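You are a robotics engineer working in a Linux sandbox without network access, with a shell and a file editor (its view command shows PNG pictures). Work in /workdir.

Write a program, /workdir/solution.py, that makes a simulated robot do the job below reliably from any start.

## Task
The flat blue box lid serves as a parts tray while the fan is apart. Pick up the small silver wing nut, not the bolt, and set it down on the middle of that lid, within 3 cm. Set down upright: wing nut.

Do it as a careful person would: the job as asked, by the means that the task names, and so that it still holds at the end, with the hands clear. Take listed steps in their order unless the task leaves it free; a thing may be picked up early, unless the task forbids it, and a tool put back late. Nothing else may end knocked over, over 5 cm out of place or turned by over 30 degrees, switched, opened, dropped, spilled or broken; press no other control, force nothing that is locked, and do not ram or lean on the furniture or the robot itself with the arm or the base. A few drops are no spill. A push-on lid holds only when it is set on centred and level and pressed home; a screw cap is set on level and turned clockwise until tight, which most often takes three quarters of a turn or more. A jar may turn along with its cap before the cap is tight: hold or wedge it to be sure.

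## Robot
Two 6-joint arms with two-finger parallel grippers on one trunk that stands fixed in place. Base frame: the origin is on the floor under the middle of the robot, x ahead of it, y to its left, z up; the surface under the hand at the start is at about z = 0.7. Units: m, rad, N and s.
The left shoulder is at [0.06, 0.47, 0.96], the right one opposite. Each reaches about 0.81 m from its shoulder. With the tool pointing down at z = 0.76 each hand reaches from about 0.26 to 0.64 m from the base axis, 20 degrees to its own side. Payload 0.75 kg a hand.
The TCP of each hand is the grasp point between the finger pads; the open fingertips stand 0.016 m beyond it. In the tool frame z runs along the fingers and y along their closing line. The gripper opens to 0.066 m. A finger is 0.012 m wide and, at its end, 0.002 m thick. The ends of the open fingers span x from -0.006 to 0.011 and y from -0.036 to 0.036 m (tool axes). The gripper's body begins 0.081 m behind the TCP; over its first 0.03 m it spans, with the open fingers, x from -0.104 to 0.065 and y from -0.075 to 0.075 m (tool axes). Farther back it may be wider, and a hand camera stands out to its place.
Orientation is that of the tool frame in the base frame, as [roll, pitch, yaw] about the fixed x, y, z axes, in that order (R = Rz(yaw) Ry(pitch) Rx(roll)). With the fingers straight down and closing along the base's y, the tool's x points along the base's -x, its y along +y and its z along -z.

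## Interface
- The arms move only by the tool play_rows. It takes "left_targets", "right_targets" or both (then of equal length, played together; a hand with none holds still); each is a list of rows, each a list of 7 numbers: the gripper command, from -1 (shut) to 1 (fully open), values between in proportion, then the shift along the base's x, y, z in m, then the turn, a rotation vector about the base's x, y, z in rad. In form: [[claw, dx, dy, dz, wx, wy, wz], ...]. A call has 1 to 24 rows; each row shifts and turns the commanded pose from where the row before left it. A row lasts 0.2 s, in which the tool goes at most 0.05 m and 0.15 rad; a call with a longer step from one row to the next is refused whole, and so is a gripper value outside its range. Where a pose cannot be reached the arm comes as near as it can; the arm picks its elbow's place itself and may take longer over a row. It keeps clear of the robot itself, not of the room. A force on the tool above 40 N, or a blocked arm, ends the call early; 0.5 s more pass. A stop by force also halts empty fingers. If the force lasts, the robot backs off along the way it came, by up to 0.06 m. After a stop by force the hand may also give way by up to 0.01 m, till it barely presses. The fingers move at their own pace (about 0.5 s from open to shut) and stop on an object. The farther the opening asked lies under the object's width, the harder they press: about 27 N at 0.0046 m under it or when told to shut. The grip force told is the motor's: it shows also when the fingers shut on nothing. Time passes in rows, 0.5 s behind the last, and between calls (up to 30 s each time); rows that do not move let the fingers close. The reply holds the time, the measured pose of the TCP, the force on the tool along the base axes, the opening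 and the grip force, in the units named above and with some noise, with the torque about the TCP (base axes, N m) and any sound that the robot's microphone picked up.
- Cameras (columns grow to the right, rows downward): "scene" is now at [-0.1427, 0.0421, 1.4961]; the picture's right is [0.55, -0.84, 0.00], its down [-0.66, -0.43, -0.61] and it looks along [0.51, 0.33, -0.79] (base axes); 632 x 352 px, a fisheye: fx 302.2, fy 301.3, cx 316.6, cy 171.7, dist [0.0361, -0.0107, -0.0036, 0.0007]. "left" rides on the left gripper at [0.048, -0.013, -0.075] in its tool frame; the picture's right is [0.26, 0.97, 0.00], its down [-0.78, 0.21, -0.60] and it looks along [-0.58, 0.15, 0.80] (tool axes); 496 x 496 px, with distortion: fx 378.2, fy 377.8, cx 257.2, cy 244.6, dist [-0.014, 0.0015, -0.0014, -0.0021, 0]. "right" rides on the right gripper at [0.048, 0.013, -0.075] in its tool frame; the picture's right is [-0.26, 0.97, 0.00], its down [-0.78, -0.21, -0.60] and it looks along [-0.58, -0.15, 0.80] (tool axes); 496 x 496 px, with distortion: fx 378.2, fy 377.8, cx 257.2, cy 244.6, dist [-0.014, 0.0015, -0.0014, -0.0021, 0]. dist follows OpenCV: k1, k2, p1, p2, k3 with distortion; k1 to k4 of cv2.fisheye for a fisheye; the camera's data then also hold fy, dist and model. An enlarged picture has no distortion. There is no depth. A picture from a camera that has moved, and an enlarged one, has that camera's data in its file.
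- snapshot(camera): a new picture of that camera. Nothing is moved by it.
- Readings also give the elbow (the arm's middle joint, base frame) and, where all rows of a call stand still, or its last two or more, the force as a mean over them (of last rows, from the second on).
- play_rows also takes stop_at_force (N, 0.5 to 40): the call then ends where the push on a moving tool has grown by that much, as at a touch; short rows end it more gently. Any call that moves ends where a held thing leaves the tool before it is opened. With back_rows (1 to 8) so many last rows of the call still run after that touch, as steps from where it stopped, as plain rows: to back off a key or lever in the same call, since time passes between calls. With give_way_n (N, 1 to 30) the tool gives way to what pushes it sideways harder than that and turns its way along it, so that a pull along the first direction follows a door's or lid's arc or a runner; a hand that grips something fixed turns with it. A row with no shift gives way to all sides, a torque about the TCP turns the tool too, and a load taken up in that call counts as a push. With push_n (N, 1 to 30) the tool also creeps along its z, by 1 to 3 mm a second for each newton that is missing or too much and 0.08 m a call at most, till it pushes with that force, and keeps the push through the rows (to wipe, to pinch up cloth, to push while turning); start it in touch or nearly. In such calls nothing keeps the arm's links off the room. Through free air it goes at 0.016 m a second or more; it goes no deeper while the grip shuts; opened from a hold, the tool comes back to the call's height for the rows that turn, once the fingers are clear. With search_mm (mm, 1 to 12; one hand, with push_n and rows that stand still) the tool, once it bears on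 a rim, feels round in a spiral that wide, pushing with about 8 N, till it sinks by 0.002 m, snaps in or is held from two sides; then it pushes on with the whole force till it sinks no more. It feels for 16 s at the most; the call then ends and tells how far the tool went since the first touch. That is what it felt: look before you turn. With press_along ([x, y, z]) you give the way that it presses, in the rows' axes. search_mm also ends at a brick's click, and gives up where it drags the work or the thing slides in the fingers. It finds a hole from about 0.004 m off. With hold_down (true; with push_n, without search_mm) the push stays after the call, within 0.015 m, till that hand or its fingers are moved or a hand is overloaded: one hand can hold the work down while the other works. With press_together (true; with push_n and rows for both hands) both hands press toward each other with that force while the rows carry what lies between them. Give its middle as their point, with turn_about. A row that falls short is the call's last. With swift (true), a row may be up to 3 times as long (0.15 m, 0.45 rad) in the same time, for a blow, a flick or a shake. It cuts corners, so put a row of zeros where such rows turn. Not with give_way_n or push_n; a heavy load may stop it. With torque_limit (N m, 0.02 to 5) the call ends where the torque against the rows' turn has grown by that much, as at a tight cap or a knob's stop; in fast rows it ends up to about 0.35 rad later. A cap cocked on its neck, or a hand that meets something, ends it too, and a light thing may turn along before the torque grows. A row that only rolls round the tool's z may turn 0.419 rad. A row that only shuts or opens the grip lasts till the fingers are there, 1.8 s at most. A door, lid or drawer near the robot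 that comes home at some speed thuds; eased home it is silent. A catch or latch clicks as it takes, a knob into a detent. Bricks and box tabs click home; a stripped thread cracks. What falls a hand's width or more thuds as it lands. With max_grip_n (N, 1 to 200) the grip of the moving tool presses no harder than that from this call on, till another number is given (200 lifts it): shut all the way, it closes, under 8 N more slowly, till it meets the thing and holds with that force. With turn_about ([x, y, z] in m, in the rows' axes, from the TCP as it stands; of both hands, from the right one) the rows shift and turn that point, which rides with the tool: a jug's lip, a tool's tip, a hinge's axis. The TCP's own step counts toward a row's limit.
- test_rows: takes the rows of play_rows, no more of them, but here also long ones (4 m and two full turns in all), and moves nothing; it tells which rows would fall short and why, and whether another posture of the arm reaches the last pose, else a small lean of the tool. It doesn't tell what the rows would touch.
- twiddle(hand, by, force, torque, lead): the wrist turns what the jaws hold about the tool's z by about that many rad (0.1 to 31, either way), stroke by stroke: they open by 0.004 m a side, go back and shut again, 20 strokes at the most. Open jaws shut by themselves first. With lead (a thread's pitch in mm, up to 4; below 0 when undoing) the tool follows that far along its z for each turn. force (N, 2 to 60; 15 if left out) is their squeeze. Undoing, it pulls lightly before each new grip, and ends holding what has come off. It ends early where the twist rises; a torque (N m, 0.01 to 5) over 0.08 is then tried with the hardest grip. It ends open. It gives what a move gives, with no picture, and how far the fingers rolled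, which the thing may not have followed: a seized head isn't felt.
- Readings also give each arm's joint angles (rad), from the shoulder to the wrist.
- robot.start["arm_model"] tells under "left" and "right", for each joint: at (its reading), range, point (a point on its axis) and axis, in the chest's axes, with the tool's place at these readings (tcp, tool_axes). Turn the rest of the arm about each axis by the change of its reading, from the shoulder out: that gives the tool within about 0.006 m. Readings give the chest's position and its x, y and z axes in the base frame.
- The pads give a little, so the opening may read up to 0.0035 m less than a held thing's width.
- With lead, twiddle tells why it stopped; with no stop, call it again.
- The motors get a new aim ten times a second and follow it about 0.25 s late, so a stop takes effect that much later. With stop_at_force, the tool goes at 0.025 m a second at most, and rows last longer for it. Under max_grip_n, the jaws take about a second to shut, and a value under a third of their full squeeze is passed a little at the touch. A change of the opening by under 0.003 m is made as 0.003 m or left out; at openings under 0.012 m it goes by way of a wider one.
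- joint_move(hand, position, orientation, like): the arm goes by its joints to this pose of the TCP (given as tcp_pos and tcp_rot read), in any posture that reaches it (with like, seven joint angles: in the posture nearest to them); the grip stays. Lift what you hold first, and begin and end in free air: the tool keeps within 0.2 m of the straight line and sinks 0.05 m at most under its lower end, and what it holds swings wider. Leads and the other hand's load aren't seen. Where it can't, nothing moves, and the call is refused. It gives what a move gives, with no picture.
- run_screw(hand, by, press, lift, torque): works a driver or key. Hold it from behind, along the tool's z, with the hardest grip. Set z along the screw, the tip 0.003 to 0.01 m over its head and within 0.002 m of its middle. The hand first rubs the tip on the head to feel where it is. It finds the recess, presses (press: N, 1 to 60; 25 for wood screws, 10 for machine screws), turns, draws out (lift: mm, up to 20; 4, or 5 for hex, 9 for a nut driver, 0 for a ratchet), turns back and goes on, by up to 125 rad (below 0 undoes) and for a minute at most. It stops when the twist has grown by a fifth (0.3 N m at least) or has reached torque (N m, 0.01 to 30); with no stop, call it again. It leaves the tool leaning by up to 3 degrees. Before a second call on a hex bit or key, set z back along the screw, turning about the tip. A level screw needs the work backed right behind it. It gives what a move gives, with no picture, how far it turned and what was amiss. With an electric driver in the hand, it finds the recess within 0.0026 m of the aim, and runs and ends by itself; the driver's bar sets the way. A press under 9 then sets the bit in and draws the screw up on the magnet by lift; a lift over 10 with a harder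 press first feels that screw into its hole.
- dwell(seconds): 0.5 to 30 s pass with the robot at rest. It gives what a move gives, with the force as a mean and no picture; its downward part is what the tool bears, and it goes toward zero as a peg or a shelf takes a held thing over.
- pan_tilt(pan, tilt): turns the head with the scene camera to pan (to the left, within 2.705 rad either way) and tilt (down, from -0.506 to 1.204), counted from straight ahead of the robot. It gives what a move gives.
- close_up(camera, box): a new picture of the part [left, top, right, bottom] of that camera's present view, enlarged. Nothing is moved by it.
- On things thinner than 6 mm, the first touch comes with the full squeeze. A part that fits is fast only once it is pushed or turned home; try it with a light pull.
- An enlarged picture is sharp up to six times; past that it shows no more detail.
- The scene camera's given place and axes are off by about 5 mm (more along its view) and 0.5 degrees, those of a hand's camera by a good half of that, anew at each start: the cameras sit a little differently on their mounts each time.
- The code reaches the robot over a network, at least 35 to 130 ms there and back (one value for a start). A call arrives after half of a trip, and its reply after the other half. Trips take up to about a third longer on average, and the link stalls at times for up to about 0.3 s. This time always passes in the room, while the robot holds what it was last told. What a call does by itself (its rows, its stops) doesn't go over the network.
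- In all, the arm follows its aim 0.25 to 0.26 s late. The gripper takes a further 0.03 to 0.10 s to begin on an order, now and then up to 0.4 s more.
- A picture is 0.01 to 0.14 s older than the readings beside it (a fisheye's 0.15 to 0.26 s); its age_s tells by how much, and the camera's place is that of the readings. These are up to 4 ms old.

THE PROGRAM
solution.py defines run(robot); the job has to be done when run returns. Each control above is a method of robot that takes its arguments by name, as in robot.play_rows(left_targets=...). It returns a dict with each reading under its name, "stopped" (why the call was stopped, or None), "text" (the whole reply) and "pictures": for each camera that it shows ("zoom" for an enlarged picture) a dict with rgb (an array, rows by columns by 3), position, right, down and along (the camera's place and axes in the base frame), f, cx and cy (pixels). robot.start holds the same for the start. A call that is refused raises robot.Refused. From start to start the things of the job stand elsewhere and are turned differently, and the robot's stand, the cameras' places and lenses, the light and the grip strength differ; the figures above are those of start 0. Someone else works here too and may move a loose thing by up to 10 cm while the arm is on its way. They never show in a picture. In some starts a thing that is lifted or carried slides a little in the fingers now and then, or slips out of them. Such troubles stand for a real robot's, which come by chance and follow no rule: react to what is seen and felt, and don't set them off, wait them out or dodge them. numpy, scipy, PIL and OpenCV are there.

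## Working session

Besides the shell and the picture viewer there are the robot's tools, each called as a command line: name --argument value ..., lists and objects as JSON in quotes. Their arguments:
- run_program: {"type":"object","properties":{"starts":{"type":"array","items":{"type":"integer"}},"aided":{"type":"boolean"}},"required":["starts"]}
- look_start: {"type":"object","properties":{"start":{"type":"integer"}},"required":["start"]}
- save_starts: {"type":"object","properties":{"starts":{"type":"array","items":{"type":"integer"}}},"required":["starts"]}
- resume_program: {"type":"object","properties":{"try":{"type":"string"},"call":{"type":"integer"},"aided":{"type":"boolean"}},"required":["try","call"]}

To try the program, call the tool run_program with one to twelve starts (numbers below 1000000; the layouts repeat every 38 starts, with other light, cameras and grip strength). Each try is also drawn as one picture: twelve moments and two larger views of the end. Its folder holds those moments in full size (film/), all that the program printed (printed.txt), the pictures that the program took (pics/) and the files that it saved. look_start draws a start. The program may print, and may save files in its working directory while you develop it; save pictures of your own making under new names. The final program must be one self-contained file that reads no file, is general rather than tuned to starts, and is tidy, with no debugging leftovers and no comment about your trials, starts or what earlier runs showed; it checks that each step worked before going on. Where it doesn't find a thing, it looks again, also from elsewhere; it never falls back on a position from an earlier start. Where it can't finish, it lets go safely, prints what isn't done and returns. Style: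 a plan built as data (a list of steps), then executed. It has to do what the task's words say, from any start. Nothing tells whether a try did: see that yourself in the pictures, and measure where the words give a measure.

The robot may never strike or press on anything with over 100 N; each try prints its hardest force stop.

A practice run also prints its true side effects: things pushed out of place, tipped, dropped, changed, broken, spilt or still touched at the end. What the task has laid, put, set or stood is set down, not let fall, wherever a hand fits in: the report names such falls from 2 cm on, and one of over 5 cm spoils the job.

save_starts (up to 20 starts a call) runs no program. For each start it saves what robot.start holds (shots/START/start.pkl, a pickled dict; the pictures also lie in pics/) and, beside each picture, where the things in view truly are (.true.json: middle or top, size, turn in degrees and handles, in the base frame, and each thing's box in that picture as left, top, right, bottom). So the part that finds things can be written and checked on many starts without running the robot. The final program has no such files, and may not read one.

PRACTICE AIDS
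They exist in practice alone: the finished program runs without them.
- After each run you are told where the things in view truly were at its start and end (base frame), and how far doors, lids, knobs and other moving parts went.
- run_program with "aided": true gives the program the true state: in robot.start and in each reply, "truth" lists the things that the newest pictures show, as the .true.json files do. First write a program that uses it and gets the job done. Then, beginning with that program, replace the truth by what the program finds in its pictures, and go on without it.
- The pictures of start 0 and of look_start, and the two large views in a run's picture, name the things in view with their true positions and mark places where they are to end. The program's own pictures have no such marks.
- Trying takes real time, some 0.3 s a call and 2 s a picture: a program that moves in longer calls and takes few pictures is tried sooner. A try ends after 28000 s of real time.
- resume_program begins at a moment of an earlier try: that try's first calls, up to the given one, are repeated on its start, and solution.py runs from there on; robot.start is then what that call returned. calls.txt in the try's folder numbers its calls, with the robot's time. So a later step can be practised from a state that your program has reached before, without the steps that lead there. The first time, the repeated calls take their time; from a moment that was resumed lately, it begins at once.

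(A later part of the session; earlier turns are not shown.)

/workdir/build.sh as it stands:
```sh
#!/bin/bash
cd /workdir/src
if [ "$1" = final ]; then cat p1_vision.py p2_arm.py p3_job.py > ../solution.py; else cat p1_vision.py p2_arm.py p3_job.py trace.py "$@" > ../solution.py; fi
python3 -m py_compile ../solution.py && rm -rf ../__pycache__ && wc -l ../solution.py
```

run_program --starts '[174,175,176,177,178,179,180]' --aided true

```text
start 174: the program ran to its end; ended at 173 s after 134 calls; force stops 0; side effects: none; picture: runs/058_start174/film.png
truly, at the start (base frame, m): wing nut middle [0.438, -0.151, 0.71], turned -89.0 degrees; box lid middle [0.376, 0.152, 0.712], turned -71.0 degrees; bolt middle [0.5, -0.17, 0.709], turned -90.0 degrees; paint brush middle [0.61, -0.28, 0.708], turned 5.0 degrees; sponge middle [0.73, -0.115, 0.716]; washing up bowl middle [0.84, 0.14, 0.775], turned -90.0 degrees
truly, at the end (base frame, m): wing nut middle [0.374, 0.151, 0.729], turned -97.0 degrees; box lid middle [0.377, 0.152, 0.712], turned -71.0 degrees; bolt middle [0.5, -0.17, 0.709], turned -90.0 degrees; paint brush middle [0.61, -0.28, 0.708], turned 5.0 degrees; fourth rim clip of the small front guard middle [0.697, -0.473, 0.779], turned to 70.0 degrees (shut 0.0, open 70.0)
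truly, parts that move: fourth rim clip of the small front guard turns from 0 (shut) to 70 (open) degrees: 70 at the start, 70 to 70 on the way, 70 at the end
Could not come nearer: the wing nut is not where it was.
Done: the wing nut stands 2 mm from the middle of the lid.

start 175: the program ran to its end; ended at 99 s after 83 calls; force stops 0; side effects: none; picture: runs/058_start175/film.png
truly, at the start (base frame, m): wing nut middle [0.362, -0.101, 0.71], turned -89.0 degrees; box lid middle [0.397, 0.131, 0.712], turned -18.0 degrees; bolt middle [0.5, -0.12, 0.709], turned -90.0 degrees; paint brush middle [0.61, -0.23, 0.708], turned 5.0 degrees
truly, at the end (base frame, m): wing nut middle [0.399, 0.126, 0.729], turned -93.0 degrees; box lid middle [0.397, 0.131, 0.712], turned -18.0 degrees; fourth rim clip of the small front guard middle [0.697, -0.423, 0.779], turned to 70.0 degrees (shut 0.0, open 70.0); paint brush middle [0.61, -0.23, 0.708], turned 5.0 degrees; bolt middle [0.5, -0.12, 0.709], turned -90.0 degrees
truly, parts that move: fourth rim clip of the small front guard turns from 0 (shut) to 70 (open) degrees: 70 at the start, 70 to 70 on the way, 70 at the end
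Done: the wing nut stands 6 mm from the middle of the lid.

start 176: the program ran to its end; ended at 133 s after 115 calls; force stops 0; side effects: none; picture: runs/058_start176/film.png
truly, at the start (base frame, m): box lid middle [0.368, 0.147, 0.712], turned -87.0 degrees; bolt middle [0.45, -0.17, 0.709], turned -90.0 degrees; paint brush middle [0.56, -0.28, 0.708], turned 5.0 degrees; sponge middle [0.68, -0.115, 0.716]; washing up bowl middle [0.79, 0.14, 0.775], turned -90.0 degrees
truly, at the end (base frame, m): wing nut middle [0.367, 0.149, 0.729], turned -50.0 degrees; box lid middle [0.369, 0.148, 0.712], turned -86.0 degrees; paint brush middle [0.56, -0.28, 0.708], turned 5.0 degrees; bolt middle [0.45, -0.17, 0.709], turned -90.0 degrees; fourth rim clip of the small front guard middle [0.647, -0.473, 0.779], turned to 70.0 degrees (shut 0.0, open 70.0)
truly, parts that move: fourth rim clip of the small front guard turns from 0 (shut) to 70 (open) degrees: 70 at the start, 70 to 70 on the way, 70 at the end
Done: the wing nut stands 4 mm from the middle of the lid.

start 177: the program ran to its end; ended at 164 s after 138 calls; force stops 0; side effects: none; picture: runs/058_start177/film.png
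truly, at the start (base frame, m): wing nut middle [0.268, -0.159, 0.71], turned 99.0 degrees; box lid middle [0.433, 0.089, 0.712], turned 97.0 degrees; bolt middle [0.5, -0.17, 0.709], turned -90.0 degrees; paint brush middle [0.61, -0.28, 0.708], turned 5.0 degrees; fourth rim clip of the small front guard middle [0.697, -0.473, 0.779], turned to 70.0 degrees (shut 0.0, open 70.0); sponge middle [0.73, -0.115, 0.716]
truly, at the end (base frame, m): wing nut middle [0.431, 0.091, 0.729], turned 115.0 degrees; box lid middle [0.431, 0.09, 0.712], turned 95.0 degrees; bolt middle [0.5, -0.17, 0.709], turned -90.0 degrees; paint brush middle [0.61, -0.28, 0.708], turned 5.0 degrees; fourth rim clip of the small front guard middle [0.697, -0.473, 0.779], turned to 70.0 degrees (shut 0.0, open 70.0)
truly, parts that move: fourth rim clip of the small front guard turns from 0 (shut) to 70 (open) degrees: 70 at the start, 70 to 70 on the way, 70 at the end
Done: the wing nut stands 2 mm from the middle of the lid.

start 178: the program ran to its end; ended at 151 s after 122 calls; force stops 0; side effects: none; picture: runs/058_start178/film.png
truly, at the start (base frame, m): box lid middle [0.463, 0.052, 0.712], turned -7.0 degrees; bolt middle [0.55, -0.17, 0.709], turned -90.0 degrees; paint brush middle [0.66, -0.28, 0.708], turned 5.0 degrees; sponge middle [0.78, -0.115, 0.716]
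truly, at the end (base frame, m): wing nut middle [0.464, 0.052, 0.729], turned 104.0 degrees; box lid middle [0.461, 0.05, 0.712], turned -6.0 degrees; bolt middle [0.55, -0.17, 0.709], turned -90.0 degrees; paint brush middle [0.66, -0.28, 0.708], turned 5.0 degrees
truly, parts that move: fourth rim clip of the small front guard turns from 0 (shut) to 70 (open) degrees: 70 at the start, 70 to 70 on the way, 70 at the end
Done: the wing nut stands 4 mm from the middle of the lid.

start 179: the program ran to its end; ended at 135 s after 97 calls; force stops 0; side effects: none; picture: runs/058_start179/film.png
truly, at the start (base frame, m): wing nut middle [0.425, -0.044, 0.71], turned 5.0 degrees; box lid middle [0.366, 0.205, 0.712], turned -3.0 degrees; bolt middle [0.5, -0.12, 0.709], turned -90.0 degrees; paint brush middle [0.61, -0.23, 0.708], turned 5.0 degrees
truly, at the end (base frame, m): wing nut middle [0.37, 0.207, 0.729], turned 13.0 degrees; box lid middle [0.366, 0.205, 0.712], turned -3.0 degrees; fourth rim clip of the small front guard middle [0.697, -0.423, 0.779], turned to 70.0 degrees (shut 0.0, open 70.0); paint brush middle [0.61, -0.23, 0.708], turned 5.0 degrees; bolt middle [0.5, -0.12, 0.709], turned -90.0 degrees
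truly, parts that move: fourth rim clip of the small front guard turns from 0 (shut) to 70 (open) degrees: 70 at the start, 70 to 70 on the way, 70 at the end
Could not come nearer: the wing nut is not where it was.
Done: the wing nut stands 2 mm from the middle of the lid.

start 180: the program ran to its end; ended at 81 s after 67 calls; force stops 0; side effects: none; picture: runs/058_start180/film.png
truly, at the start (base frame, m): wing nut middle [0.312, -0.074, 0.71], turned 9.0 degrees; box lid middle [0.324, 0.235, 0.712], turned -176.0 degrees; bolt middle [0.45, -0.12, 0.709], turned -90.0 degrees; washing up bowl middle [0.79, 0.19, 0.775], turned -90.0 degrees; paint brush middle [0.56, -0.23, 0.708], turned 5.0 degrees
truly, at the end (base frame, m): wing nut middle [0.328, 0.233, 0.729], turned 28.0 degrees; box lid middle [0.324, 0.235, 0.712], turned -176.0 degrees; fourth rim clip of the small front guard middle [0.647, -0.423, 0.779], turned to 70.0 degrees (shut 0.0, open 70.0); paint brush middle [0.56, -0.23, 0.708], turned 5.0 degrees; bolt middle [0.45, -0.12, 0.709], turned -90.0 degrees; black sling bag middle [0.531, -0.696, 0.722]
truly, parts that move: fourth rim clip of the small front guard turns from 0 (shut) to 70 (open) degrees: 70 at the start, 70 to 70 on the way, 70 at the end
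Done: the wing nut stands 6 mm from the middle of the lid.
```

run_program --starts '[181,182,183,184,185,186,187]' --aided true

```text
start 181: the program ran to its end; ended at 183 s after 100 calls; force stops 0; side effects: none; picture: runs/059_start181/film.png
truly, at the start (base frame, m): box lid middle [0.333, 0.088, 0.712], turned -116.0 degrees; bolt middle [0.4, -0.22, 0.709], turned -90.0 degrees; paint brush middle [0.51, -0.33, 0.708], turned 5.0 degrees; sponge middle [0.63, -0.165, 0.716]; washing up bowl middle [0.74, 0.09, 0.775], turned -90.0 degrees
truly, at the end (base frame, m): wing nut middle [0.338, 0.094, 0.729], turned -91.0 degrees; box lid middle [0.331, 0.088, 0.712], turned -116.0 degrees; paint brush middle [0.51, -0.33, 0.708], turned 5.0 degrees; bolt middle [0.4, -0.22, 0.709], turned -90.0 degrees; sponge middle [0.63, -0.165, 0.716]
truly, parts that move: fourth rim clip of the small front guard turns from 0 (shut) to 70 (open) degrees: 70 at the start, 70 to 70 on the way, 70 at the end
Could not come nearer: the wing nut is not where it was.
Done: the wing nut stands 8 mm from the middle of the lid.

start 182: the program ran to its end; ended at 192 s after 169 calls; force stops 0; side effects: none; picture: runs/059_start182/film.png
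truly, at the start (base frame, m): box lid middle [0.454, 0.122, 0.712], turned -87.0 degrees; bolt middle [0.45, -0.17, 0.709], turned -90.0 degrees; paint brush middle [0.56, -0.28, 0.708], turned 5.0 degrees; washing up bowl middle [0.79, 0.14, 0.775], turned -90.0 degrees; sponge middle [0.68, -0.115, 0.716]
truly, at the end (base frame, m): wing nut middle [0.456, 0.119, 0.729], turned -90.0 degrees; box lid middle [0.458, 0.12, 0.712], turned -87.0 degrees; paint brush middle [0.56, -0.28, 0.708], turned 5.0 degrees; bolt middle [0.45, -0.17, 0.709], turned -90.0 degrees; fourth rim clip of the small front guard middle [0.647, -0.473, 0.779], turned to 70.0 degrees (shut 0.0, open 70.0)
truly, parts that move: fourth rim clip of the small front guard turns from 0 (shut) to 70 (open) degrees: 70 at the start, 70 to 70 on the way, 70 at the end
Could not put the fingers round the wing nut: the right arm does not reach.
Done: the wing nut stands 3 mm from the middle of the lid.

start 183: the program ran to its end; ended at 192 s after 129 calls; force stops 0; side effects: none; picture: runs/059_start183/film.png
truly, at the start (base frame, m): box lid middle [0.346, 0.118, 0.712], turned 127.0 degrees; bolt middle [0.45, -0.17, 0.709], turned -90.0 degrees; paint brush middle [0.56, -0.28, 0.708], turned 5.0 degrees; sponge middle [0.68, -0.115, 0.716]; washing up bowl middle [0.79, 0.14, 0.775], turned -90.0 degrees
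truly, at the end (base frame, m): wing nut middle [0.358, 0.112, 0.729], turned 57.0 degrees; box lid middle [0.346, 0.117, 0.712], turned 127.0 degrees; paint brush middle [0.56, -0.28, 0.708], turned 5.0 degrees; bolt middle [0.45, -0.17, 0.709], turned -90.0 degrees; fourth rim clip of the small front guard middle [0.647, -0.473, 0.779], turned to 70.0 degrees (shut 0.0, open 70.0)
truly, parts that move: fourth rim clip of the small front guard turns from 0 (shut) to 70 (open) degrees: 70 at the start, 70 to 70 on the way, 70 at the end
Could not hover over the wing nut: the wing nut is not where it was.
Done: the wing nut stands 12 mm from the middle of the lid.

start 184: the program ran to its end; ended at 148 s after 120 calls; force stops 0; side effects: none; picture: runs/059_start184/film.png
truly, at the start (base frame, m): wing nut middle [0.406, -0.136, 0.71], turned 75.0 degrees; box lid middle [0.364, 0.134, 0.712], turned -10.0 degrees; bolt middle [0.45, -0.17, 0.709], turned -90.0 degrees; paint brush middle [0.56, -0.28, 0.708], turned 5.0 degrees; sponge middle [0.68, -0.115, 0.716]; washing up bowl middle [0.79, 0.14, 0.775], turned -90.0 degrees
truly, at the end (base frame, m): wing nut middle [0.369, 0.131, 0.729], turned 63.0 degrees; box lid middle [0.365, 0.133, 0.712], turned -10.0 degrees; paint brush middle [0.56, -0.28, 0.708], turned 5.0 degrees; fourth rim clip of the small front guard middle [0.647, -0.473, 0.779], turned to 70.0 degrees (shut 0.0, open 70.0); bolt middle [0.45, -0.17, 0.709], turned -90.0 degrees
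truly, parts that move: fourth rim clip of the small front guard turns from 0 (shut) to 70 (open) degrees: 70 at the start, 70 to 70 on the way, 70 at the end
Done: the wing nut stands 4 mm from the middle of the lid.

start 185: the program ran to its end; ended at 242 s after 318 calls; force stops 0; side effects: none; picture: runs/059_start185/film.png
truly, at the start (base frame, m): box lid middle [0.54, 0.002, 0.712], turned -127.0 degrees; bolt middle [0.339, -0.226, 0.709], turned -135.0 degrees; paint brush middle [0.339, -0.382, 0.708], turned -40.0 degrees; sponge middle [0.541, -0.35, 0.716]
truly, at the end (base frame, m): wing nut middle [0.541, 0.006, 0.729], turned -116.0 degrees; box lid middle [0.539, 0.003, 0.712], turned -127.0 degrees; paint brush middle [0.339, -0.382, 0.708], turned -40.0 degrees; bolt middle [0.339, -0.226, 0.709], turned -135.0 degrees; sponge middle [0.541, -0.35, 0.716]; small smoke-grey fan impeller middle [0.337, -0.757, 0.738], turned -135.0 degrees
truly, parts that move: fourth rim clip of the small front guard turns from 0 (shut) to 70 (open) degrees: 70 at the start, 70 to 70 on the way, 70 at the end
Could not hover over the wing nut: the wing nut is not where it was.
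Done: the wing nut stands 2 mm from the middle of the lid.

start 186: the program ran to its end; ended at 158 s after 126 calls; force stops 0; side effects: none; picture: runs/059_start186/film.png
truly, at the start (base frame, m): box lid middle [0.371, 0.152, 0.712], turned 4.0 degrees; bolt middle [0.45, -0.22, 0.709], turned -90.0 degrees; paint brush middle [0.56, -0.33, 0.708], turned 5.0 degrees; sponge middle [0.68, -0.165, 0.716]; fourth rim clip of the small front guard middle [0.647, -0.523, 0.779], turned to 70.0 degrees (shut 0.0, open 70.0); washing up bowl middle [0.79, 0.09, 0.775], turned -90.0 degrees
truly, at the end (base frame, m): wing nut middle [0.374, 0.15, 0.729], turned 74.0 degrees; box lid middle [0.372, 0.148, 0.712], turned 4.0 degrees; bolt middle [0.45, -0.22, 0.709], turned -90.0 degrees; paint brush middle [0.56, -0.33, 0.708], turned 5.0 degrees
truly, parts that move: fourth rim clip of the small front guard turns from 0 (shut) to 70 (open) degrees: 70 at the start, 70 to 70 on the way, 70 at the end
Done: the wing nut stands 1 mm from the middle of the lid.

start 187: the program ran to its end; ended at 158 s after 121 calls; force stops 0; side effects: none; picture: runs/059_start187/film.png
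truly, at the start (base frame, m): box lid middle [0.44, 0.157, 0.712], turned -77.0 degrees; bolt middle [0.55, -0.17, 0.709], turned -90.0 degrees; paint brush middle [0.66, -0.28, 0.708], turned 5.0 degrees; sponge middle [0.78, -0.115, 0.716]
truly, at the end (base frame, m): wing nut middle [0.435, 0.157, 0.729], turned 90.0 degrees; box lid middle [0.437, 0.155, 0.712], turned -77.0 degrees; bolt middle [0.55, -0.17, 0.709], turned -90.0 degrees; paint brush middle [0.66, -0.28, 0.708], turned 5.0 degrees; fourth rim clip of the small front guard middle [0.747, -0.473, 0.779], turned to 70.0 degrees (shut 0.0, open 70.0)
truly, parts that move: fourth rim clip of the small front guard turns from 0 (shut) to 70 (open) degrees: 70 at the start, 70 to 70 on the way, 70 at the end
Done: the wing nut stands 2 mm from the middle of the lid.
```

```bash
cd /workdir/dev; python3 an.py 058 059; cd ..; ./build.sh final; cp solution.py dev/final_v3.py; awk 'length>120' solution.py | wc -l; python3 -m pyflakes solution.py 2>&1 | head; grep -nE 'truth|trace|open\(|pickle|start [0-9]|trial|debug' solution.py
```

```text
start174 r3 w 11.7,11.7 miss 3 lid 1  F19 tilt2 sc0.52 come nearer@17:'is not where it was') | RELEASE moved [ -1. -20.   0.]
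start175 r1 w 11.5 miss 5 lid 0  F12 tilt1 sc0.56 
start176 r2 w 11.6,11.7 miss 2 lid 1  F18 tilt3 sc0.55 
start177 r2 w 11.5,11.8 miss 1 lid 2  F12 tilt6 sc0.52 RELEASE moved [ 5.  1. -1.]
start178 r2 w 11.6,11.6 miss 4 lid 3  F24 tilt2 sc0.54 
start179 r2 w 11.5 miss 4 lid 0  F14 tilt2 sc0.55 come nearer@21:'is not where it was')
start180 r1 w 11.9 miss 4 lid 0  F16 tilt2 sc0.61 
start181 r2 w 11.8 miss 9 lid 2  F12 tilt5 sc0.59 come nearer@16:'is not where it was')
start182 r3 w 11.5,11.8 miss 2 lid 4  F16 tilt2 sc0.54 put the fing@34:FellShort('right arm does not reach')
start183 r2 w 11.7 miss 13 lid 1  F14 tilt4 sc0.49 hover over t@15:'is not where it was')
start184 r2 w 11.6,11.6 miss 4 lid 1  F14 tilt1 sc0.54 
start185 r2 w 13.2 miss 4 lid 1  F15 tilt4 sc0.50 hover over t@28:'is not where it was') | RELEASE moved [-38. -69.   0.]
start186 r2 w 11.6,11.6 miss 3 lid 4  F21 tilt2 sc0.58 
start187 r2 w 11.8,11.8 miss 3 lid 4  F11 tilt3 sc0.55 
1081 ../solution.py
0
python3.13: No module named pyflakes
651:def in_the_open(pose):
657:    return [in_the_open(raised(hover, 0.06)), hover]
663:    return [above, in_the_open(above)]
700:            above = raised(in_the_open(here), max(0.86 - here[2], 0))
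```

```bash
cd /workdir; grep -E '^==|!!|route|PRINT' runs/059_start185/trace.txt | cut -c1-170; echo; grep -E '^==|!!|route|PRINT' runs/059_start182/trace.txt | cut -c1-170 | head -40
```

```text
== clear the view #0
== find the lid #4
== find the wing nut #7
== take the hands clear #18
== choose a hand and a route #21
   route right s0 (0.229 -0.002 h145 l35) -> (0.545 0.008 h45 l35) 
PRINT route right s0 (0.229 -0.002 h145 l35) -> (0.545 0.008 h45 l35) 
== see where the fingertips are #25
== hover over the wing nut #28
!! Setback('the wing nut is not where it was')
PRINT Could not hover over the wing nut: the wing nut is not where it was.
== note the route that failed #33
== set down what the hand holds #33
== set it down farther out #33
== set it down still farther out #33
== let go and back off #33
== clear the view #35
== find the lid #38
== find the wing nut #39
== take the hands clear #50
== choose a hand and a route #53
   route right s24 (0.186 -0.070 h164 l45) -> (0.545 0.009 h60 l45) 
PRINT route right s24 (0.186 -0.070 h164 l45) -> (0.545 0.009 h60 l45) 
== see where the fingertips are #252
== hover over the wing nut #252
== come nearer #256
== come down to the wings #259
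== put the fingers round the wing nut #261
== grip it #272
PRINT width 13.2 bias [0. 0. 0.]
== carry it #273
== set it down #285
== let go #308
== withdraw #309
== clear the view #310
== find the lid #313
== find the wing nut #314
== take the hands clear #316
PRINT Done: the wing nut stands 2 mm from the middle of the lid.
PRINT calls 318

== clear the view #0
== find the lid #4
== find the wing nut #7
== take the hands clear #9
== choose a hand and a route #9
   route right s0 (0.236 -0.109 h141 l15) -> (0.361 0.041 h60 l15) 
PRINT route right s0 (0.236 -0.109 h141 l15) -> (0.361 0.041 h60 l15) 
== see where the fingertips are #23
== hover over the wing nut #26
== come nearer #30
== come down to the wings #32
== put the fingers round the wing nut #34
!! FellShort('the right arm does not reach')
PRINT Could not put the fingers round the wing nut: the right arm does not reach.
== note the route that failed #46
== set down what the hand holds #46
== set it down farther out #46
== set it down still farther out #46
== let go and back off #46
== clear the view #48
== find the lid #51
== find the wing nut #52
== take the hands clear #54
== choose a hand and a route #54
   route right s0 (0.236 -0.109 h-38 l-15) -> (0.360 0.041 h-90 l-15) 
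PRINT route right s0 (0.236 -0.109 h-38 l-15) -> (0.360 0.041 h-90 l-15) 
== see where the fingertips are #69
== hover over the wing nut #69
== come nearer #72
== come down to the wings #74
== put the fingers round the wing nut #76
== grip it #88
PRINT width 11.5 bias [-0.6  3.8 -0. ]
== carry it #89
== set it down #97
== let go #110
== withdraw #111
== clear the view #112
== find the lid #114
== find the wing nut #115
```

View /workdir/runs/059_start185/film.png

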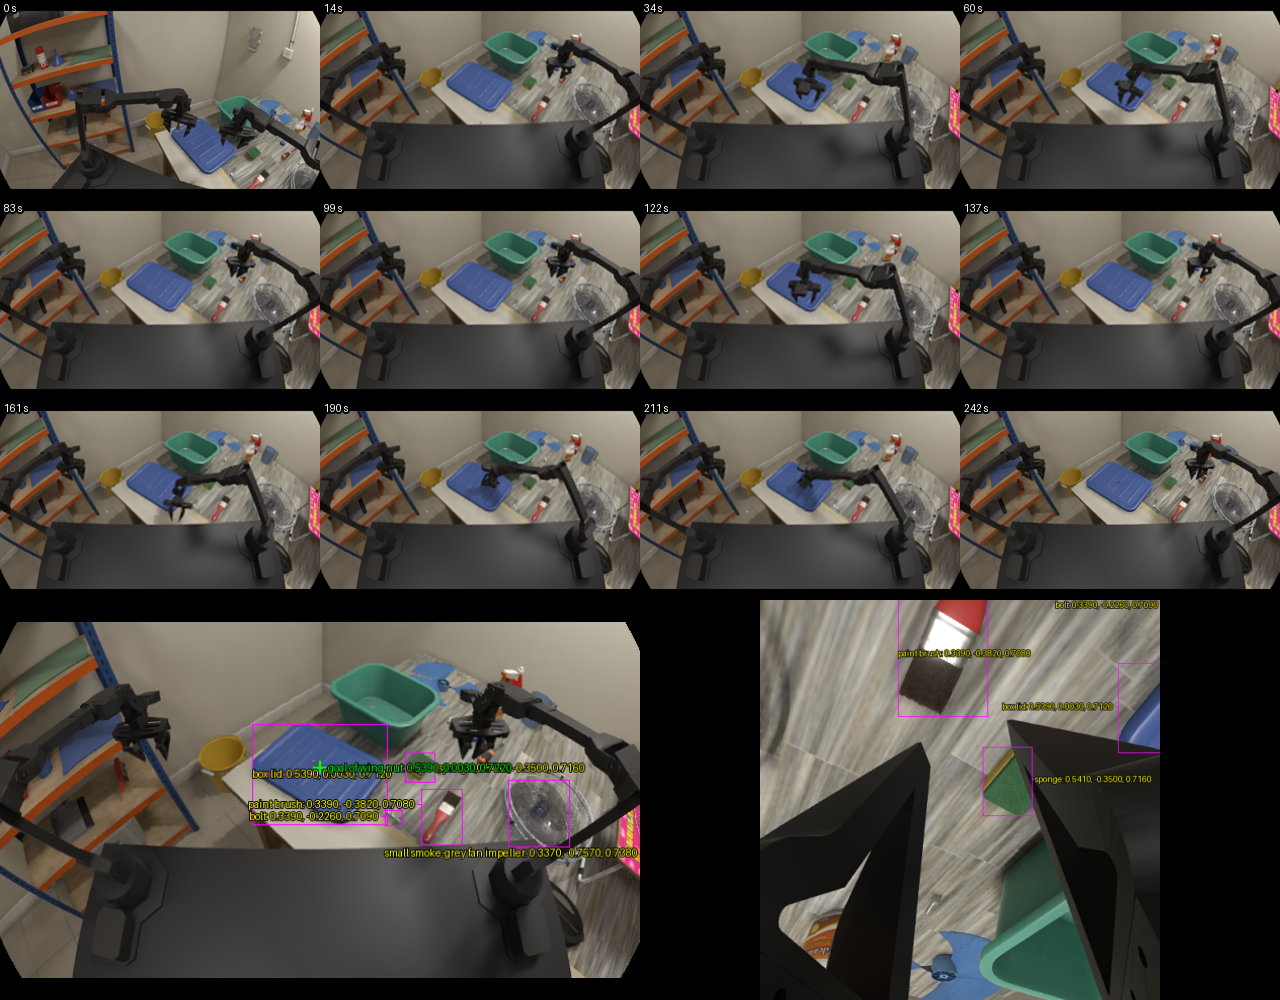

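run_program --starts '[336,337,338,339,340,341,342,343,344,345,346,347]'

```text
start 336: the program ran to its end; ended at 136 s after 116 calls; force stops 0; side effects: none; picture: runs/060_start336/film.png
truly, at the start (base frame, m): wing nut middle [0.406, -0.136, 0.71], turned 75.0 degrees; box lid middle [0.364, 0.134, 0.712], turned -10.0 degrees; bolt middle [0.45, -0.17, 0.709], turned -90.0 degrees; paint brush middle [0.56, -0.28, 0.708], turned 5.0 degrees; sponge middle [0.68, -0.115, 0.716]; washing up bowl middle [0.79, 0.14, 0.775], turned -90.0 degrees
truly, at the end (base frame, m): wing nut middle [0.374, 0.133, 0.729], turned 78.0 degrees; box lid middle [0.364, 0.134, 0.712], turned -10.0 degrees; paint brush middle [0.56, -0.28, 0.708], turned 5.0 degrees; fourth rim clip of the small front guard middle [0.647, -0.473, 0.779], turned to 70.0 degrees (shut 0.0, open 70.0); bolt middle [0.45, -0.17, 0.709], turned -90.0 degrees
truly, parts that move: fourth rim clip of the small front guard turns from 0 (shut) to 70 (open) degrees: 70 at the start, 70 to 70 on the way, 70 at the end
Done: the wing nut stands 6 mm from the middle of the lid.

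start 337: the program ran to its end; ended at 119 s after 88 calls; force stops 0; side effects: none; picture: runs/060_start337/film.png
truly, at the start (base frame, m): box lid middle [0.54, 0.002, 0.712], turned -127.0 degrees; bolt middle [0.339, -0.226, 0.709], turned -135.0 degrees; paint brush middle [0.339, -0.382, 0.708], turned -40.0 degrees; sponge middle [0.541, -0.35, 0.716]
truly, at the end (base frame, m): wing nut middle [0.539, 0.006, 0.729], turned -130.0 degrees; box lid middle [0.535, 0.004, 0.712], turned -127.0 degrees; paint brush middle [0.339, -0.382, 0.708], turned -40.0 degrees; bolt middle [0.339, -0.226, 0.709], turned -135.0 degrees; sponge middle [0.541, -0.35, 0.716]; small smoke-grey fan impeller middle [0.338, -0.757, 0.738], turned -135.0 degrees
truly, parts that move: fourth rim clip of the small front guard turns from 0 (shut) to 70 (open) degrees: 70 at the start, 70 to 70 on the way, 70 at the end
Done: the wing nut stands 5 mm from the middle of the lid.

start 338: the program ran to its end; ended at 151 s after 119 calls; force stops 0; side effects: none; picture: runs/060_start338/film.png
truly, at the start (base frame, m): box lid middle [0.371, 0.152, 0.712], turned 4.0 degrees; bolt middle [0.45, -0.22, 0.709], turned -90.0 degrees; paint brush middle [0.56, -0.33, 0.708], turned 5.0 degrees; sponge middle [0.68, -0.165, 0.716]
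truly, at the end (base frame, m): wing nut middle [0.367, 0.152, 0.729], turned 74.0 degrees; box lid middle [0.372, 0.151, 0.712], turned 4.0 degrees; bolt middle [0.45, -0.22, 0.709], turned -90.0 degrees; paint brush middle [0.56, -0.33, 0.708], turned 5.0 degrees; fourth rim clip of the small front guard middle [0.647, -0.523, 0.779], turned to 70.0 degrees (shut 0.0, open 70.0)
truly, parts that move: fourth rim clip of the small front guard turns from 0 (shut) to 70 (open) degrees: 70 at the start, 70 to 70 on the way, 70 at the end
Done: the wing nut stands 5 mm from the middle of the lid.

start 339: the program ran to its end; ended at 147 s after 129 calls; force stops 0; side effects: none; picture: runs/060_start339/film.png
truly, at the start (base frame, m): wing nut middle [0.331, -0.128, 0.71], turned 129.0 degrees; box lid middle [0.44, 0.157, 0.712], turned -77.0 degrees; bolt middle [0.55, -0.17, 0.709], turned -90.0 degrees
truly, at the end (base frame, m): wing nut middle [0.44, 0.151, 0.729], turned 91.0 degrees; box lid middle [0.437, 0.154, 0.712], turned -77.0 degrees; bolt middle [0.55, -0.17, 0.709], turned -90.0 degrees; paint brush middle [0.66, -0.28, 0.708], turned 5.0 degrees; fourth rim clip of the small front guard middle [0.747, -0.473, 0.779], turned to 70.0 degrees (shut 0.0, open 70.0)
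truly, parts that move: fourth rim clip of the small front guard turns from 0 (shut) to 70 (open) degrees: 70 at the start, 70 to 70 on the way, 70 at the end
Done: the wing nut stands 6 mm from the middle of the lid.

start 340: the program ran to its end; ended at 104 s after 84 calls; force stops 0; side effects: none; picture: runs/060_start340/film.png
truly, at the start (base frame, m): wing nut middle [0.305, -0.024, 0.71], turned -13.0 degrees; box lid middle [0.368, 0.183, 0.712], turned 2.0 degrees; bolt middle [0.45, -0.17, 0.709], turned -90.0 degrees; paint brush middle [0.56, -0.28, 0.708], turned 5.0 degrees
truly, at the end (base frame, m): wing nut middle [0.37, 0.181, 0.729], turned 16.0 degrees; box lid middle [0.367, 0.185, 0.712], turned 2.0 degrees; paint brush middle [0.56, -0.28, 0.708], turned 5.0 degrees; fourth rim clip of the small front guard middle [0.647, -0.473, 0.779], turned to 70.0 degrees (shut 0.0, open 70.0); bolt middle [0.45, -0.17, 0.709], turned -90.0 degrees
truly, parts that move: fourth rim clip of the small front guard turns from 0 (shut) to 70 (open) degrees: 70 at the start, 70 to 70 on the way, 70 at the end
Could not hover over the wing nut: the wing nut is not where it was.
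Done: the wing nut stands 5 mm from the middle of the lid.

start 341: the program ran to its end; ended at 145 s after 119 calls; force stops 0; side effects: none; picture: runs/060_start341/film.png
truly, at the start (base frame, m): wing nut middle [0.417, -0.139, 0.71], turned 4.0 degrees; box lid middle [0.465, 0.133, 0.712], turned 91.0 degrees; bolt middle [0.5, -0.17, 0.709], turned -90.0 degrees; paint brush middle [0.61, -0.28, 0.708], turned 5.0 degrees
truly, at the end (base frame, m): wing nut middle [0.466, 0.136, 0.729], turned 74.0 degrees; box lid middle [0.463, 0.133, 0.712], turned 91.0 degrees; bolt middle [0.5, -0.17, 0.709], turned -90.0 degrees; paint brush middle [0.61, -0.28, 0.708], turned 5.0 degrees; fourth rim clip of the small front guard middle [0.697, -0.473, 0.779], turned to 70.0 degrees (shut 0.0, open 70.0)
truly, parts that move: fourth rim clip of the small front guard turns from 0 (shut) to 70 (open) degrees: 70 at the start, 70 to 70 on the way, 70 at the end
Done: the wing nut stands 5 mm from the middle of the lid.

start 342: the program ran to its end; ended at 108 s after 80 calls; force stops 0; side effects: none; picture: runs/060_start342/film.png
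truly, at the start (base frame, m): box lid middle [0.354, 0.034, 0.712], turned 9.0 degrees; bolt middle [0.45, -0.22, 0.709], turned -90.0 degrees; paint brush middle [0.56, -0.33, 0.708], turned 5.0 degrees; sponge middle [0.68, -0.165, 0.716]; washing up bowl middle [0.79, 0.09, 0.775], turned -90.0 degrees
truly, at the end (base frame, m): wing nut middle [0.355, 0.034, 0.729], turned 91.0 degrees; box lid middle [0.353, 0.034, 0.712], turned 9.0 degrees; bolt middle [0.45, -0.22, 0.709], turned -90.0 degrees; paint brush middle [0.56, -0.33, 0.708], turned 5.0 degrees
truly, parts that move: fourth rim clip of the small front guard turns from 0 (shut) to 70 (open) degrees: 70 at the start, 70 to 70 on the way, 70 at the end
Could not hover over the wing nut: the wing nut is not where it was.
Done: the wing nut stands 1 mm from the middle of the lid.

start 343: the program ran to its end; ended at 172 s after 147 calls; force stops 0; side effects: none; picture: runs/060_start343/film.png
truly, at the start (base frame, m): box lid middle [0.304, 0.178, 0.712], turned -98.0 degrees; bolt middle [0.4, -0.17, 0.709], turned -90.0 degrees; paint brush middle [0.51, -0.28, 0.708], turned 5.0 degrees; sponge middle [0.63, -0.115, 0.716]; fourth rim clip of the small front guard middle [0.597, -0.473, 0.779], turned to 70.0 degrees (shut 0.0, open 70.0); washing up bowl middle [0.74, 0.14, 0.775], turned -90.0 degrees; third rim clip of the small front guard middle [0.815, -0.393, 0.779], turned to 70.0 degrees (shut 0.0, open 70.0)
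truly, at the end (base frame, m): wing nut middle [0.309, 0.179, 0.729], turned -76.0 degrees; box lid middle [0.301, 0.177, 0.712], turned -98.0 degrees; fourth rim clip of the small front guard middle [0.597, -0.473, 0.779], turned to 70.0 degrees (shut 0.0, open 70.0); paint brush middle [0.51, -0.28, 0.708], turned 5.0 degrees; bolt middle [0.4, -0.17, 0.709], turned -90.0 degrees
truly, parts that move: fourth rim clip of the small front guard turns from 0 (shut) to 70 (open) degrees: 70 at the start, 70 to 70 on the way, 70 at the end; third rim clip of the small front guard turns from 0 (shut) to 70 (open) degrees: 70 at the start, 70 to 70 on the way, 70 at the end
Could not come nearer: the wing nut is not where it was.
Done: the wing nut stands 5 mm from the middle of the lid.

start 344: the program ran to its end; ended at 134 s after 122 calls; force stops 0; side effects: none; picture: runs/060_start344/film.png
truly, at the start (base frame, m): wing nut middle [0.287, -0.137, 0.71], turned 43.0 degrees; box lid middle [0.314, 0.172, 0.712], turned 119.0 degrees; bolt middle [0.4, -0.17, 0.709], turned -90.0 degrees; paint brush middle [0.51, -0.28, 0.708], turned 5.0 degrees; sponge middle [0.63, -0.115, 0.716]; washing up bowl middle [0.74, 0.14, 0.775], turned -90.0 degrees
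truly, at the end (base frame, m): wing nut middle [0.315, 0.171, 0.729], turned 34.0 degrees; box lid middle [0.313, 0.172, 0.712], turned 118.0 degrees; fourth rim clip of the small front guard middle [0.597, -0.473, 0.779], turned to 70.0 degrees (shut 0.0, open 70.0); paint brush middle [0.51, -0.28, 0.708], turned 5.0 degrees; bolt middle [0.4, -0.17, 0.709], turned -90.0 degrees
truly, parts that move: fourth rim clip of the small front guard turns from 0 (shut) to 70 (open) degrees: 70 at the start, 70 to 70 on the way, 70 at the end; fifth rim clip of the small front guard turns from 0 (shut) to 70 (open) degrees: 70 at the start, 70 to 70 on the way, 70 at the end
Done: the wing nut stands 1 mm from the middle of the lid.

start 345: the program ran to its end; ended at 183 s after 140 calls; force stops 0; side effects: none; picture: runs/060_start345/film.png
truly, at the start (base frame, m): box lid middle [0.333, 0.159, 0.712], turned -10.0 degrees; bolt middle [0.4, -0.17, 0.709], turned -90.0 degrees; paint brush middle [0.51, -0.28, 0.708], turned 5.0 degrees; sponge middle [0.63, -0.115, 0.716]; washing up bowl middle [0.74, 0.14, 0.775], turned -90.0 degrees; fourth rim clip of the small front guard middle [0.597, -0.473, 0.779], turned to 70.0 degrees (shut 0.0, open 70.0)
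truly, at the end (base frame, m): wing nut middle [0.337, 0.159, 0.729], turned 76.0 degrees; box lid middle [0.338, 0.157, 0.712], turned -10.0 degrees; fourth rim clip of the small front guard middle [0.597, -0.473, 0.779], turned to 70.0 degrees (shut 0.0, open 70.0); paint brush middle [0.51, -0.28, 0.708], turned 5.0 degrees; bolt middle [0.4, -0.17, 0.709], turned -90.0 degrees
truly, parts that move: fourth rim clip of the small front guard turns from 0 (shut) to 70 (open) degrees: 70 at the start, 70 to 70 on the way, 70 at the end; fifth rim clip of the small front guard turns from 0 (shut) to 70 (open) degrees: 70 at the start, 70 to 70 on the way, 70 at the end
Done: the wing nut stands 2 mm from the middle of the lid.

start 346: the program ran to its end; ended at 235 s after 198 calls; force stops 0; side effects: none; picture: runs/060_start346/film.png
truly, at the start (base frame, m): wing nut middle [0.306, -0.066, 0.71], turned -119.0 degrees; box lid middle [0.305, 0.276, 0.712], turned -176.0 degrees; bolt middle [0.4, -0.12, 0.709], turned -90.0 degrees; paint brush middle [0.51, -0.23, 0.708], turned 5.0 degrees; sponge middle [0.63, -0.065, 0.716]; washing up bowl middle [0.74, 0.19, 0.775], turned -90.0 degrees
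truly, at the end (base frame, m): wing nut middle [0.308, 0.276, 0.729], turned -119.0 degrees; box lid middle [0.303, 0.277, 0.712], turned -176.0 degrees; fourth rim clip of the small front guard middle [0.597, -0.423, 0.779], turned to 70.0 degrees (shut 0.0, open 70.0); paint brush middle [0.51, -0.23, 0.708], turned 5.0 degrees; bolt middle [0.4, -0.12, 0.709], turned -90.0 degrees; black sling bag middle [0.481, -0.696, 0.722]
truly, parts that move: fourth rim clip of the small front guard turns from 0 (shut) to 70 (open) degrees: 70 at the start, 70 to 70 on the way, 70 at the end
Could not hover over the wing nut: the wing nut is not where it was.
Done: the wing nut stands 3 mm from the middle of the lid.

start 347: the program ran to its end; ended at 178 s after 139 calls; force stops 0; side effects: none; picture: runs/060_start347/film.png
truly, at the start (base frame, m): box lid middle [0.39, 0.157, 0.712], turned 169.0 degrees; bolt middle [0.5, -0.22, 0.709], turned -90.0 degrees; paint brush middle [0.61, -0.33, 0.708], turned 5.0 degrees
truly, at the end (base frame, m): wing nut middle [0.391, 0.154, 0.729], turned -115.0 degrees; box lid middle [0.383, 0.159, 0.712], turned 169.0 degrees; bolt middle [0.5, -0.22, 0.709], turned -90.0 degrees; paint brush middle [0.61, -0.33, 0.708], turned 5.0 degrees; fourth rim clip of the small front guard middle [0.697, -0.523, 0.779], turned to 70.0 degrees (shut 0.0, open 70.0)
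truly, parts that move: fourth rim clip of the small front guard turns from 0 (shut) to 70 (open) degrees: 70 at the start, 70 to 70 on the way, 70 at the end
Could not come nearer: the wing nut is not where it was.
Done: the wing nut stands 9 mm from the middle of the lid.
```

run_program --starts '[348,349,350,351,352,353,354,355,356,357,358,359]'

```text
start 348: the program ran to its end; ended at 115 s after 82 calls; force stops 0; side effects: none; picture: runs/061_start348/film.png
truly, at the start (base frame, m): box lid middle [0.427, 0.057, 0.712], turned -164.0 degrees; bolt middle [0.5, -0.22, 0.709], turned -90.0 degrees; paint brush middle [0.61, -0.33, 0.708], turned 5.0 degrees
truly, at the end (base frame, m): wing nut middle [0.431, 0.055, 0.729], turned -108.0 degrees; box lid middle [0.431, 0.058, 0.712], turned -164.0 degrees; bolt middle [0.5, -0.22, 0.709], turned -90.0 degrees; paint brush middle [0.61, -0.33, 0.708], turned 5.0 degrees; fourth rim clip of the small front guard middle [0.697, -0.523, 0.779], turned to 70.0 degrees (shut 0.0, open 70.0)
truly, parts that move: fourth rim clip of the small front guard turns from 0 (shut) to 70 (open) degrees: 70 at the start, 70 to 70 on the way, 70 at the end
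Could not hover over the wing nut: the wing nut is not where it was.
Done: the wing nut stands 3 mm from the middle of the lid.

start 349: the program ran to its end; ended at 93 s after 78 calls; force stops 0; side effects: none; picture: runs/061_start349/film.png
truly, at the start (base frame, m): box lid middle [0.353, 0.161, 0.712], turned 167.0 degrees; bolt middle [0.45, -0.12, 0.709], turned -90.0 degrees; paint brush middle [0.56, -0.23, 0.708], turned 5.0 degrees; sponge middle [0.68, -0.065, 0.716]; washing up bowl middle [0.79, 0.19, 0.775], turned -90.0 degrees
truly, at the end (base frame, m): wing nut middle [0.339, 0.167, 0.729], turned -108.0 degrees; box lid middle [0.346, 0.163, 0.712], turned 167.0 degrees; fourth rim clip of the small front guard middle [0.647, -0.423, 0.779], turned to 70.0 degrees (shut 0.0, open 70.0); paint brush middle [0.56, -0.23, 0.708], turned 5.0 degrees; bolt middle [0.45, -0.12, 0.709], turned -90.0 degrees; black sling bag middle [0.531, -0.696, 0.722]
truly, parts that move: fourth rim clip of the small front guard turns from 0 (shut) to 70 (open) degrees: 70 at the start, 70 to 70 on the way, 70 at the end
Done: the wing nut stands 9 mm from the middle of the lid.

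start 350: the program ran to its end; ended at 141 s after 117 calls; force stops 0; side effects: none; picture: runs/061_start350/film.png
truly, at the start (base frame, m): wing nut middle [0.37, -0.169, 0.71], turned 80.0 degrees; box lid middle [0.357, 0.14, 0.712], turned -114.0 degrees; bolt middle [0.45, -0.17, 0.709], turned -90.0 degrees; paint brush middle [0.56, -0.28, 0.708], turned 5.0 degrees; sponge middle [0.68, -0.115, 0.716]; washing up bowl middle [0.79, 0.14, 0.775], turned -90.0 degrees
truly, at the end (base frame, m): wing nut middle [0.363, 0.139, 0.729], turned 105.0 degrees; box lid middle [0.361, 0.14, 0.712], turned -114.0 degrees; paint brush middle [0.56, -0.28, 0.708], turned 5.0 degrees; bolt middle [0.45, -0.17, 0.709], turned -90.0 degrees; fourth rim clip of the small front guard middle [0.647, -0.473, 0.779], turned to 70.0 degrees (shut 0.0, open 70.0)
truly, parts that move: fourth rim clip of the small front guard turns from 0 (shut) to 70 (open) degrees: 70 at the start, 70 to 70 on the way, 70 at the end
Done: the wing nut stands 2 mm from the middle of the lid.

start 351: the program ran to its end; ended at 193 s after 147 calls; force stops 0; side effects: none; picture: runs/061_start351/film.png
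truly, at the start (base frame, m): wing nut middle [0.342, -0.12, 0.71], turned 27.0 degrees; box lid middle [0.489, 0.213, 0.712], turned -6.0 degrees; bolt middle [0.55, -0.17, 0.709], turned -90.0 degrees; paint brush middle [0.66, -0.28, 0.708], turned 5.0 degrees
truly, at the end (base frame, m): wing nut middle [0.489, 0.205, 0.729], turned 2.0 degrees; box lid middle [0.489, 0.21, 0.712], turned -6.0 degrees; bolt middle [0.55, -0.17, 0.709], turned -90.0 degrees; paint brush middle [0.66, -0.28, 0.708], turned 5.0 degrees; fourth rim clip of the small front guard middle [0.747, -0.473, 0.779], turned to 70.0 degrees (shut 0.0, open 70.0)
truly, parts that move: fourth rim clip of the small front guard turns from 0 (shut) to 70 (open) degrees: 70 at the start, 70 to 70 on the way, 70 at the end
Could not come nearer: the wing nut is not where it was.
Done: the wing nut stands 6 mm from the middle of the lid.

start 352: the program ran to its end; ended at 132 s after 120 calls; force stops 0; side effects: none; picture: runs/061_start352/film.png
truly, at the start (base frame, m): wing nut middle [0.273, -0.073, 0.71], turned 178.0 degrees; box lid middle [0.374, 0.169, 0.712], turned 21.0 degrees; bolt middle [0.45, -0.12, 0.709], turned -90.0 degrees; paint brush middle [0.56, -0.23, 0.708], turned 5.0 degrees
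truly, at the end (base frame, m): wing nut middle [0.37, 0.17, 0.729], turned 77.0 degrees; box lid middle [0.378, 0.168, 0.712], turned 22.0 degrees; fourth rim clip of the small front guard middle [0.647, -0.423, 0.779], turned to 70.0 degrees (shut 0.0, open 70.0); paint brush middle [0.56, -0.23, 0.708], turned 5.0 degrees; bolt middle [0.45, -0.12, 0.709], turned -90.0 degrees
truly, parts that move: fourth rim clip of the small front guard turns from 0 (shut) to 70 (open) degrees: 70 at the start, 70 to 70 on the way, 70 at the end
Could not set it down: the right arm was stopped: stopped in row 2 (right hand): the held thing left the tool; the commanded pose is now the measured one.
Done: the wing nut stands 8 mm from the middle of the lid.

start 353: the program ran to its end; ended at 146 s after 123 calls; force stops 0; side effects: none; picture: runs/061_start353/film.png
truly, at the start (base frame, m): box lid middle [0.404, 0.119, 0.712], turned -144.0 degrees; bolt middle [0.5, -0.17, 0.709], turned -90.0 degrees; paint brush middle [0.61, -0.28, 0.708], turned 5.0 degrees; sponge middle [0.73, -0.115, 0.716]
truly, at the end (base frame, m): wing nut middle [0.405, 0.119, 0.729], turned 86.0 degrees; box lid middle [0.404, 0.12, 0.712], turned -144.0 degrees; bolt middle [0.5, -0.17, 0.709], turned -90.0 degrees; paint brush middle [0.61, -0.28, 0.708], turned 5.0 degrees; fourth rim clip of the small front guard middle [0.697, -0.473, 0.779], turned to 70.0 degrees (shut 0.0, open 70.0)
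truly, parts that move: fourth rim clip of the small front guard turns from 0 (shut) to 70 (open) degrees: 70 at the start, 70 to 70 on the way, 70 at the end
Done: the wing nut stands 1 mm from the middle of the lid.

start 354: the program ran to its end; ended at 136 s after 115 calls; force stops 0; side effects: none; picture: runs/061_start354/film.png
truly, at the start (base frame, m): wing nut middle [0.356, -0.107, 0.71], turned 17.0 degrees; box lid middle [0.368, 0.141, 0.712], turned -14.0 degrees; bolt middle [0.45, -0.17, 0.709], turned -90.0 degrees; paint brush middle [0.56, -0.28, 0.708], turned 5.0 degrees; sponge middle [0.68, -0.115, 0.716]; washing up bowl middle [0.79, 0.14, 0.775], turned -90.0 degrees; fourth rim clip of the small front guard middle [0.647, -0.473, 0.779], turned to 70.0 degrees (shut 0.0, open 70.0)
truly, at the end (base frame, m): wing nut middle [0.366, 0.143, 0.729], turned 58.0 degrees; box lid middle [0.369, 0.141, 0.712], turned -14.0 degrees; paint brush middle [0.56, -0.28, 0.708], turned 5.0 degrees; fourth rim clip of the small front guard middle [0.647, -0.473, 0.779], turned to 70.0 degrees (shut 0.0, open 70.0); bolt middle [0.45, -0.17, 0.709], turned -90.0 degrees
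truly, parts that move: fourth rim clip of the small front guard turns from 0 (shut) to 70 (open) degrees: 70 at the start, 70 to 70 on the way, 70 at the end
Done: the wing nut stands 5 mm from the middle of the lid.

start 355: the program ran to its end; ended at 182 s after 139 calls; force stops 0; side effects: none; picture: runs/061_start355/film.png
truly, at the start (base frame, m): wing nut middle [0.459, -0.104, 0.71], turned -34.0 degrees; box lid middle [0.441, 0.14, 0.712], turned 8.0 degrees; bolt middle [0.5, -0.12, 0.709], turned -90.0 degrees; paint brush middle [0.61, -0.23, 0.708], turned 5.0 degrees
truly, at the end (base frame, m): wing nut middle [0.441, 0.14, 0.729], turned 32.0 degrees; box lid middle [0.441, 0.137, 0.712], turned 9.0 degrees; fourth rim clip of the small front guard middle [0.697, -0.423, 0.779], turned to 70.0 degrees (shut 0.0, open 70.0); paint brush middle [0.61, -0.23, 0.708], turned 5.0 degrees; bolt middle [0.5, -0.12, 0.709], turned -90.0 degrees
truly, parts that move: fourth rim clip of the small front guard turns from 0 (shut) to 70 (open) degrees: 70 at the start, 70 to 70 on the way, 70 at the end
Could not hover over the wing nut: the wing nut is not where it was.
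Done: the wing nut stands 2 mm from the middle of the lid.

start 356: the program ran to its end; ended at 116 s after 79 calls; force stops 0; side effects: none; picture: runs/061_start356/film.png
truly, at the start (base frame, m): box lid middle [0.34, 0.038, 0.712], turned -162.0 degrees; bolt middle [0.45, -0.22, 0.709], turned -90.0 degrees; paint brush middle [0.56, -0.33, 0.708], turned 5.0 degrees; fourth rim clip of the small front guard middle [0.647, -0.523, 0.779], turned to 70.0 degrees (shut 0.0, open 70.0); sponge middle [0.68, -0.165, 0.716]; washing up bowl middle [0.79, 0.09, 0.775], turned -90.0 degrees
truly, at the end (base frame, m): wing nut middle [0.342, 0.042, 0.729], turned 89.0 degrees; box lid middle [0.34, 0.038, 0.712], turned -162.0 degrees; bolt middle [0.45, -0.22, 0.709], turned -90.0 degrees; paint brush middle [0.56, -0.33, 0.708], turned 5.0 degrees
truly, parts that move: fourth rim clip of the small front guard turns from 0 (shut) to 70 (open) degrees: 70 at the start, 70 to 70 on the way, 70 at the end
Could not come nearer: the wing nut is not where it was.
Done: the wing nut stands 3 mm from the middle of the lid.

start 357: the program ran to its end; ended at 170 s after 146 calls; force stops 0; side effects: none; picture: runs/061_start357/film.png
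truly, at the start (base frame, m): box lid middle [0.455, 0.125, 0.712], turned -162.0 degrees; bolt middle [0.55, -0.17, 0.709], turned -90.0 degrees; paint brush middle [0.66, -0.28, 0.708], turned 5.0 degrees; fourth rim clip of the small front guard middle [0.747, -0.473, 0.779], turned to 70.0 degrees (shut 0.0, open 70.0)
truly, at the end (base frame, m): wing nut middle [0.458, 0.122, 0.729], turned 93.0 degrees; box lid middle [0.456, 0.124, 0.712], turned -162.0 degrees; bolt middle [0.55, -0.17, 0.709], turned -90.0 degrees; paint brush middle [0.66, -0.28, 0.708], turned 5.0 degrees
truly, parts that move: fourth rim clip of the small front guard turns from 0 (shut) to 70 (open) degrees: 70 at the start, 70 to 70 on the way, 70 at the end
Could not hover over the wing nut: the wing nut is not where it was.
Done: the wing nut stands 3 mm from the middle of the lid.

start 358: the program ran to its end; ended at 195 s after 147 calls; force stops 0; side effects: none; picture: runs/061_start358/film.png
truly, at the start (base frame, m): wing nut middle [0.356, -0.173, 0.71], turned -163.0 degrees; box lid middle [0.407, 0.108, 0.712], turned -140.0 degrees; bolt middle [0.5, -0.22, 0.709], turned -90.0 degrees; paint brush middle [0.61, -0.33, 0.708], turned 5.0 degrees; sponge middle [0.73, -0.165, 0.716]; washing up bowl middle [0.84, 0.09, 0.775], turned -90.0 degrees
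truly, at the end (base frame, m): wing nut middle [0.414, 0.102, 0.729], turned -151.0 degrees; box lid middle [0.41, 0.107, 0.712], turned -140.0 degrees; bolt middle [0.5, -0.22, 0.709], turned -90.0 degrees; paint brush middle [0.61, -0.33, 0.708], turned 5.0 degrees; fourth rim clip of the small front guard middle [0.697, -0.523, 0.779], turned to 70.0 degrees (shut 0.0, open 70.0)
truly, parts that move: fourth rim clip of the small front guard turns from 0 (shut) to 70 (open) degrees: 70 at the start, 70 to 70 on the way, 70 at the end
Could not come nearer: the wing nut is not where it was.
Done: the wing nut stands 6 mm from the middle of the lid.

start 359: the program ran to its end; ended at 145 s after 127 calls; force stops 0; side effects: none; picture: runs/061_start359/film.png
truly, at the start (base frame, m): wing nut middle [0.335, -0.168, 0.71], turned -156.0 degrees; box lid middle [0.361, 0.149, 0.712], turned 66.0 degrees; bolt middle [0.45, -0.17, 0.709], turned -90.0 degrees; paint brush middle [0.56, -0.28, 0.708], turned 5.0 degrees; sponge middle [0.68, -0.115, 0.716]; washing up bowl middle [0.79, 0.14, 0.775], turned -90.0 degrees
truly, at the end (base frame, m): wing nut middle [0.362, 0.15, 0.729], turned -150.0 degrees; box lid middle [0.361, 0.15, 0.712], turned 66.0 degrees; paint brush middle [0.56, -0.28, 0.708], turned 5.0 degrees; fourth rim clip of the small front guard middle [0.647, -0.473, 0.779], turned to 70.0 degrees (shut 0.0, open 70.0); bolt middle [0.45, -0.17, 0.709], turned -90.0 degrees
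truly, parts that move: fourth rim clip of the small front guard turns from 0 (shut) to 70 (open) degrees: 70 at the start, 70 to 70 on the way, 70 at the end
Done: the wing nut stands 1 mm from the middle of the lid.
```

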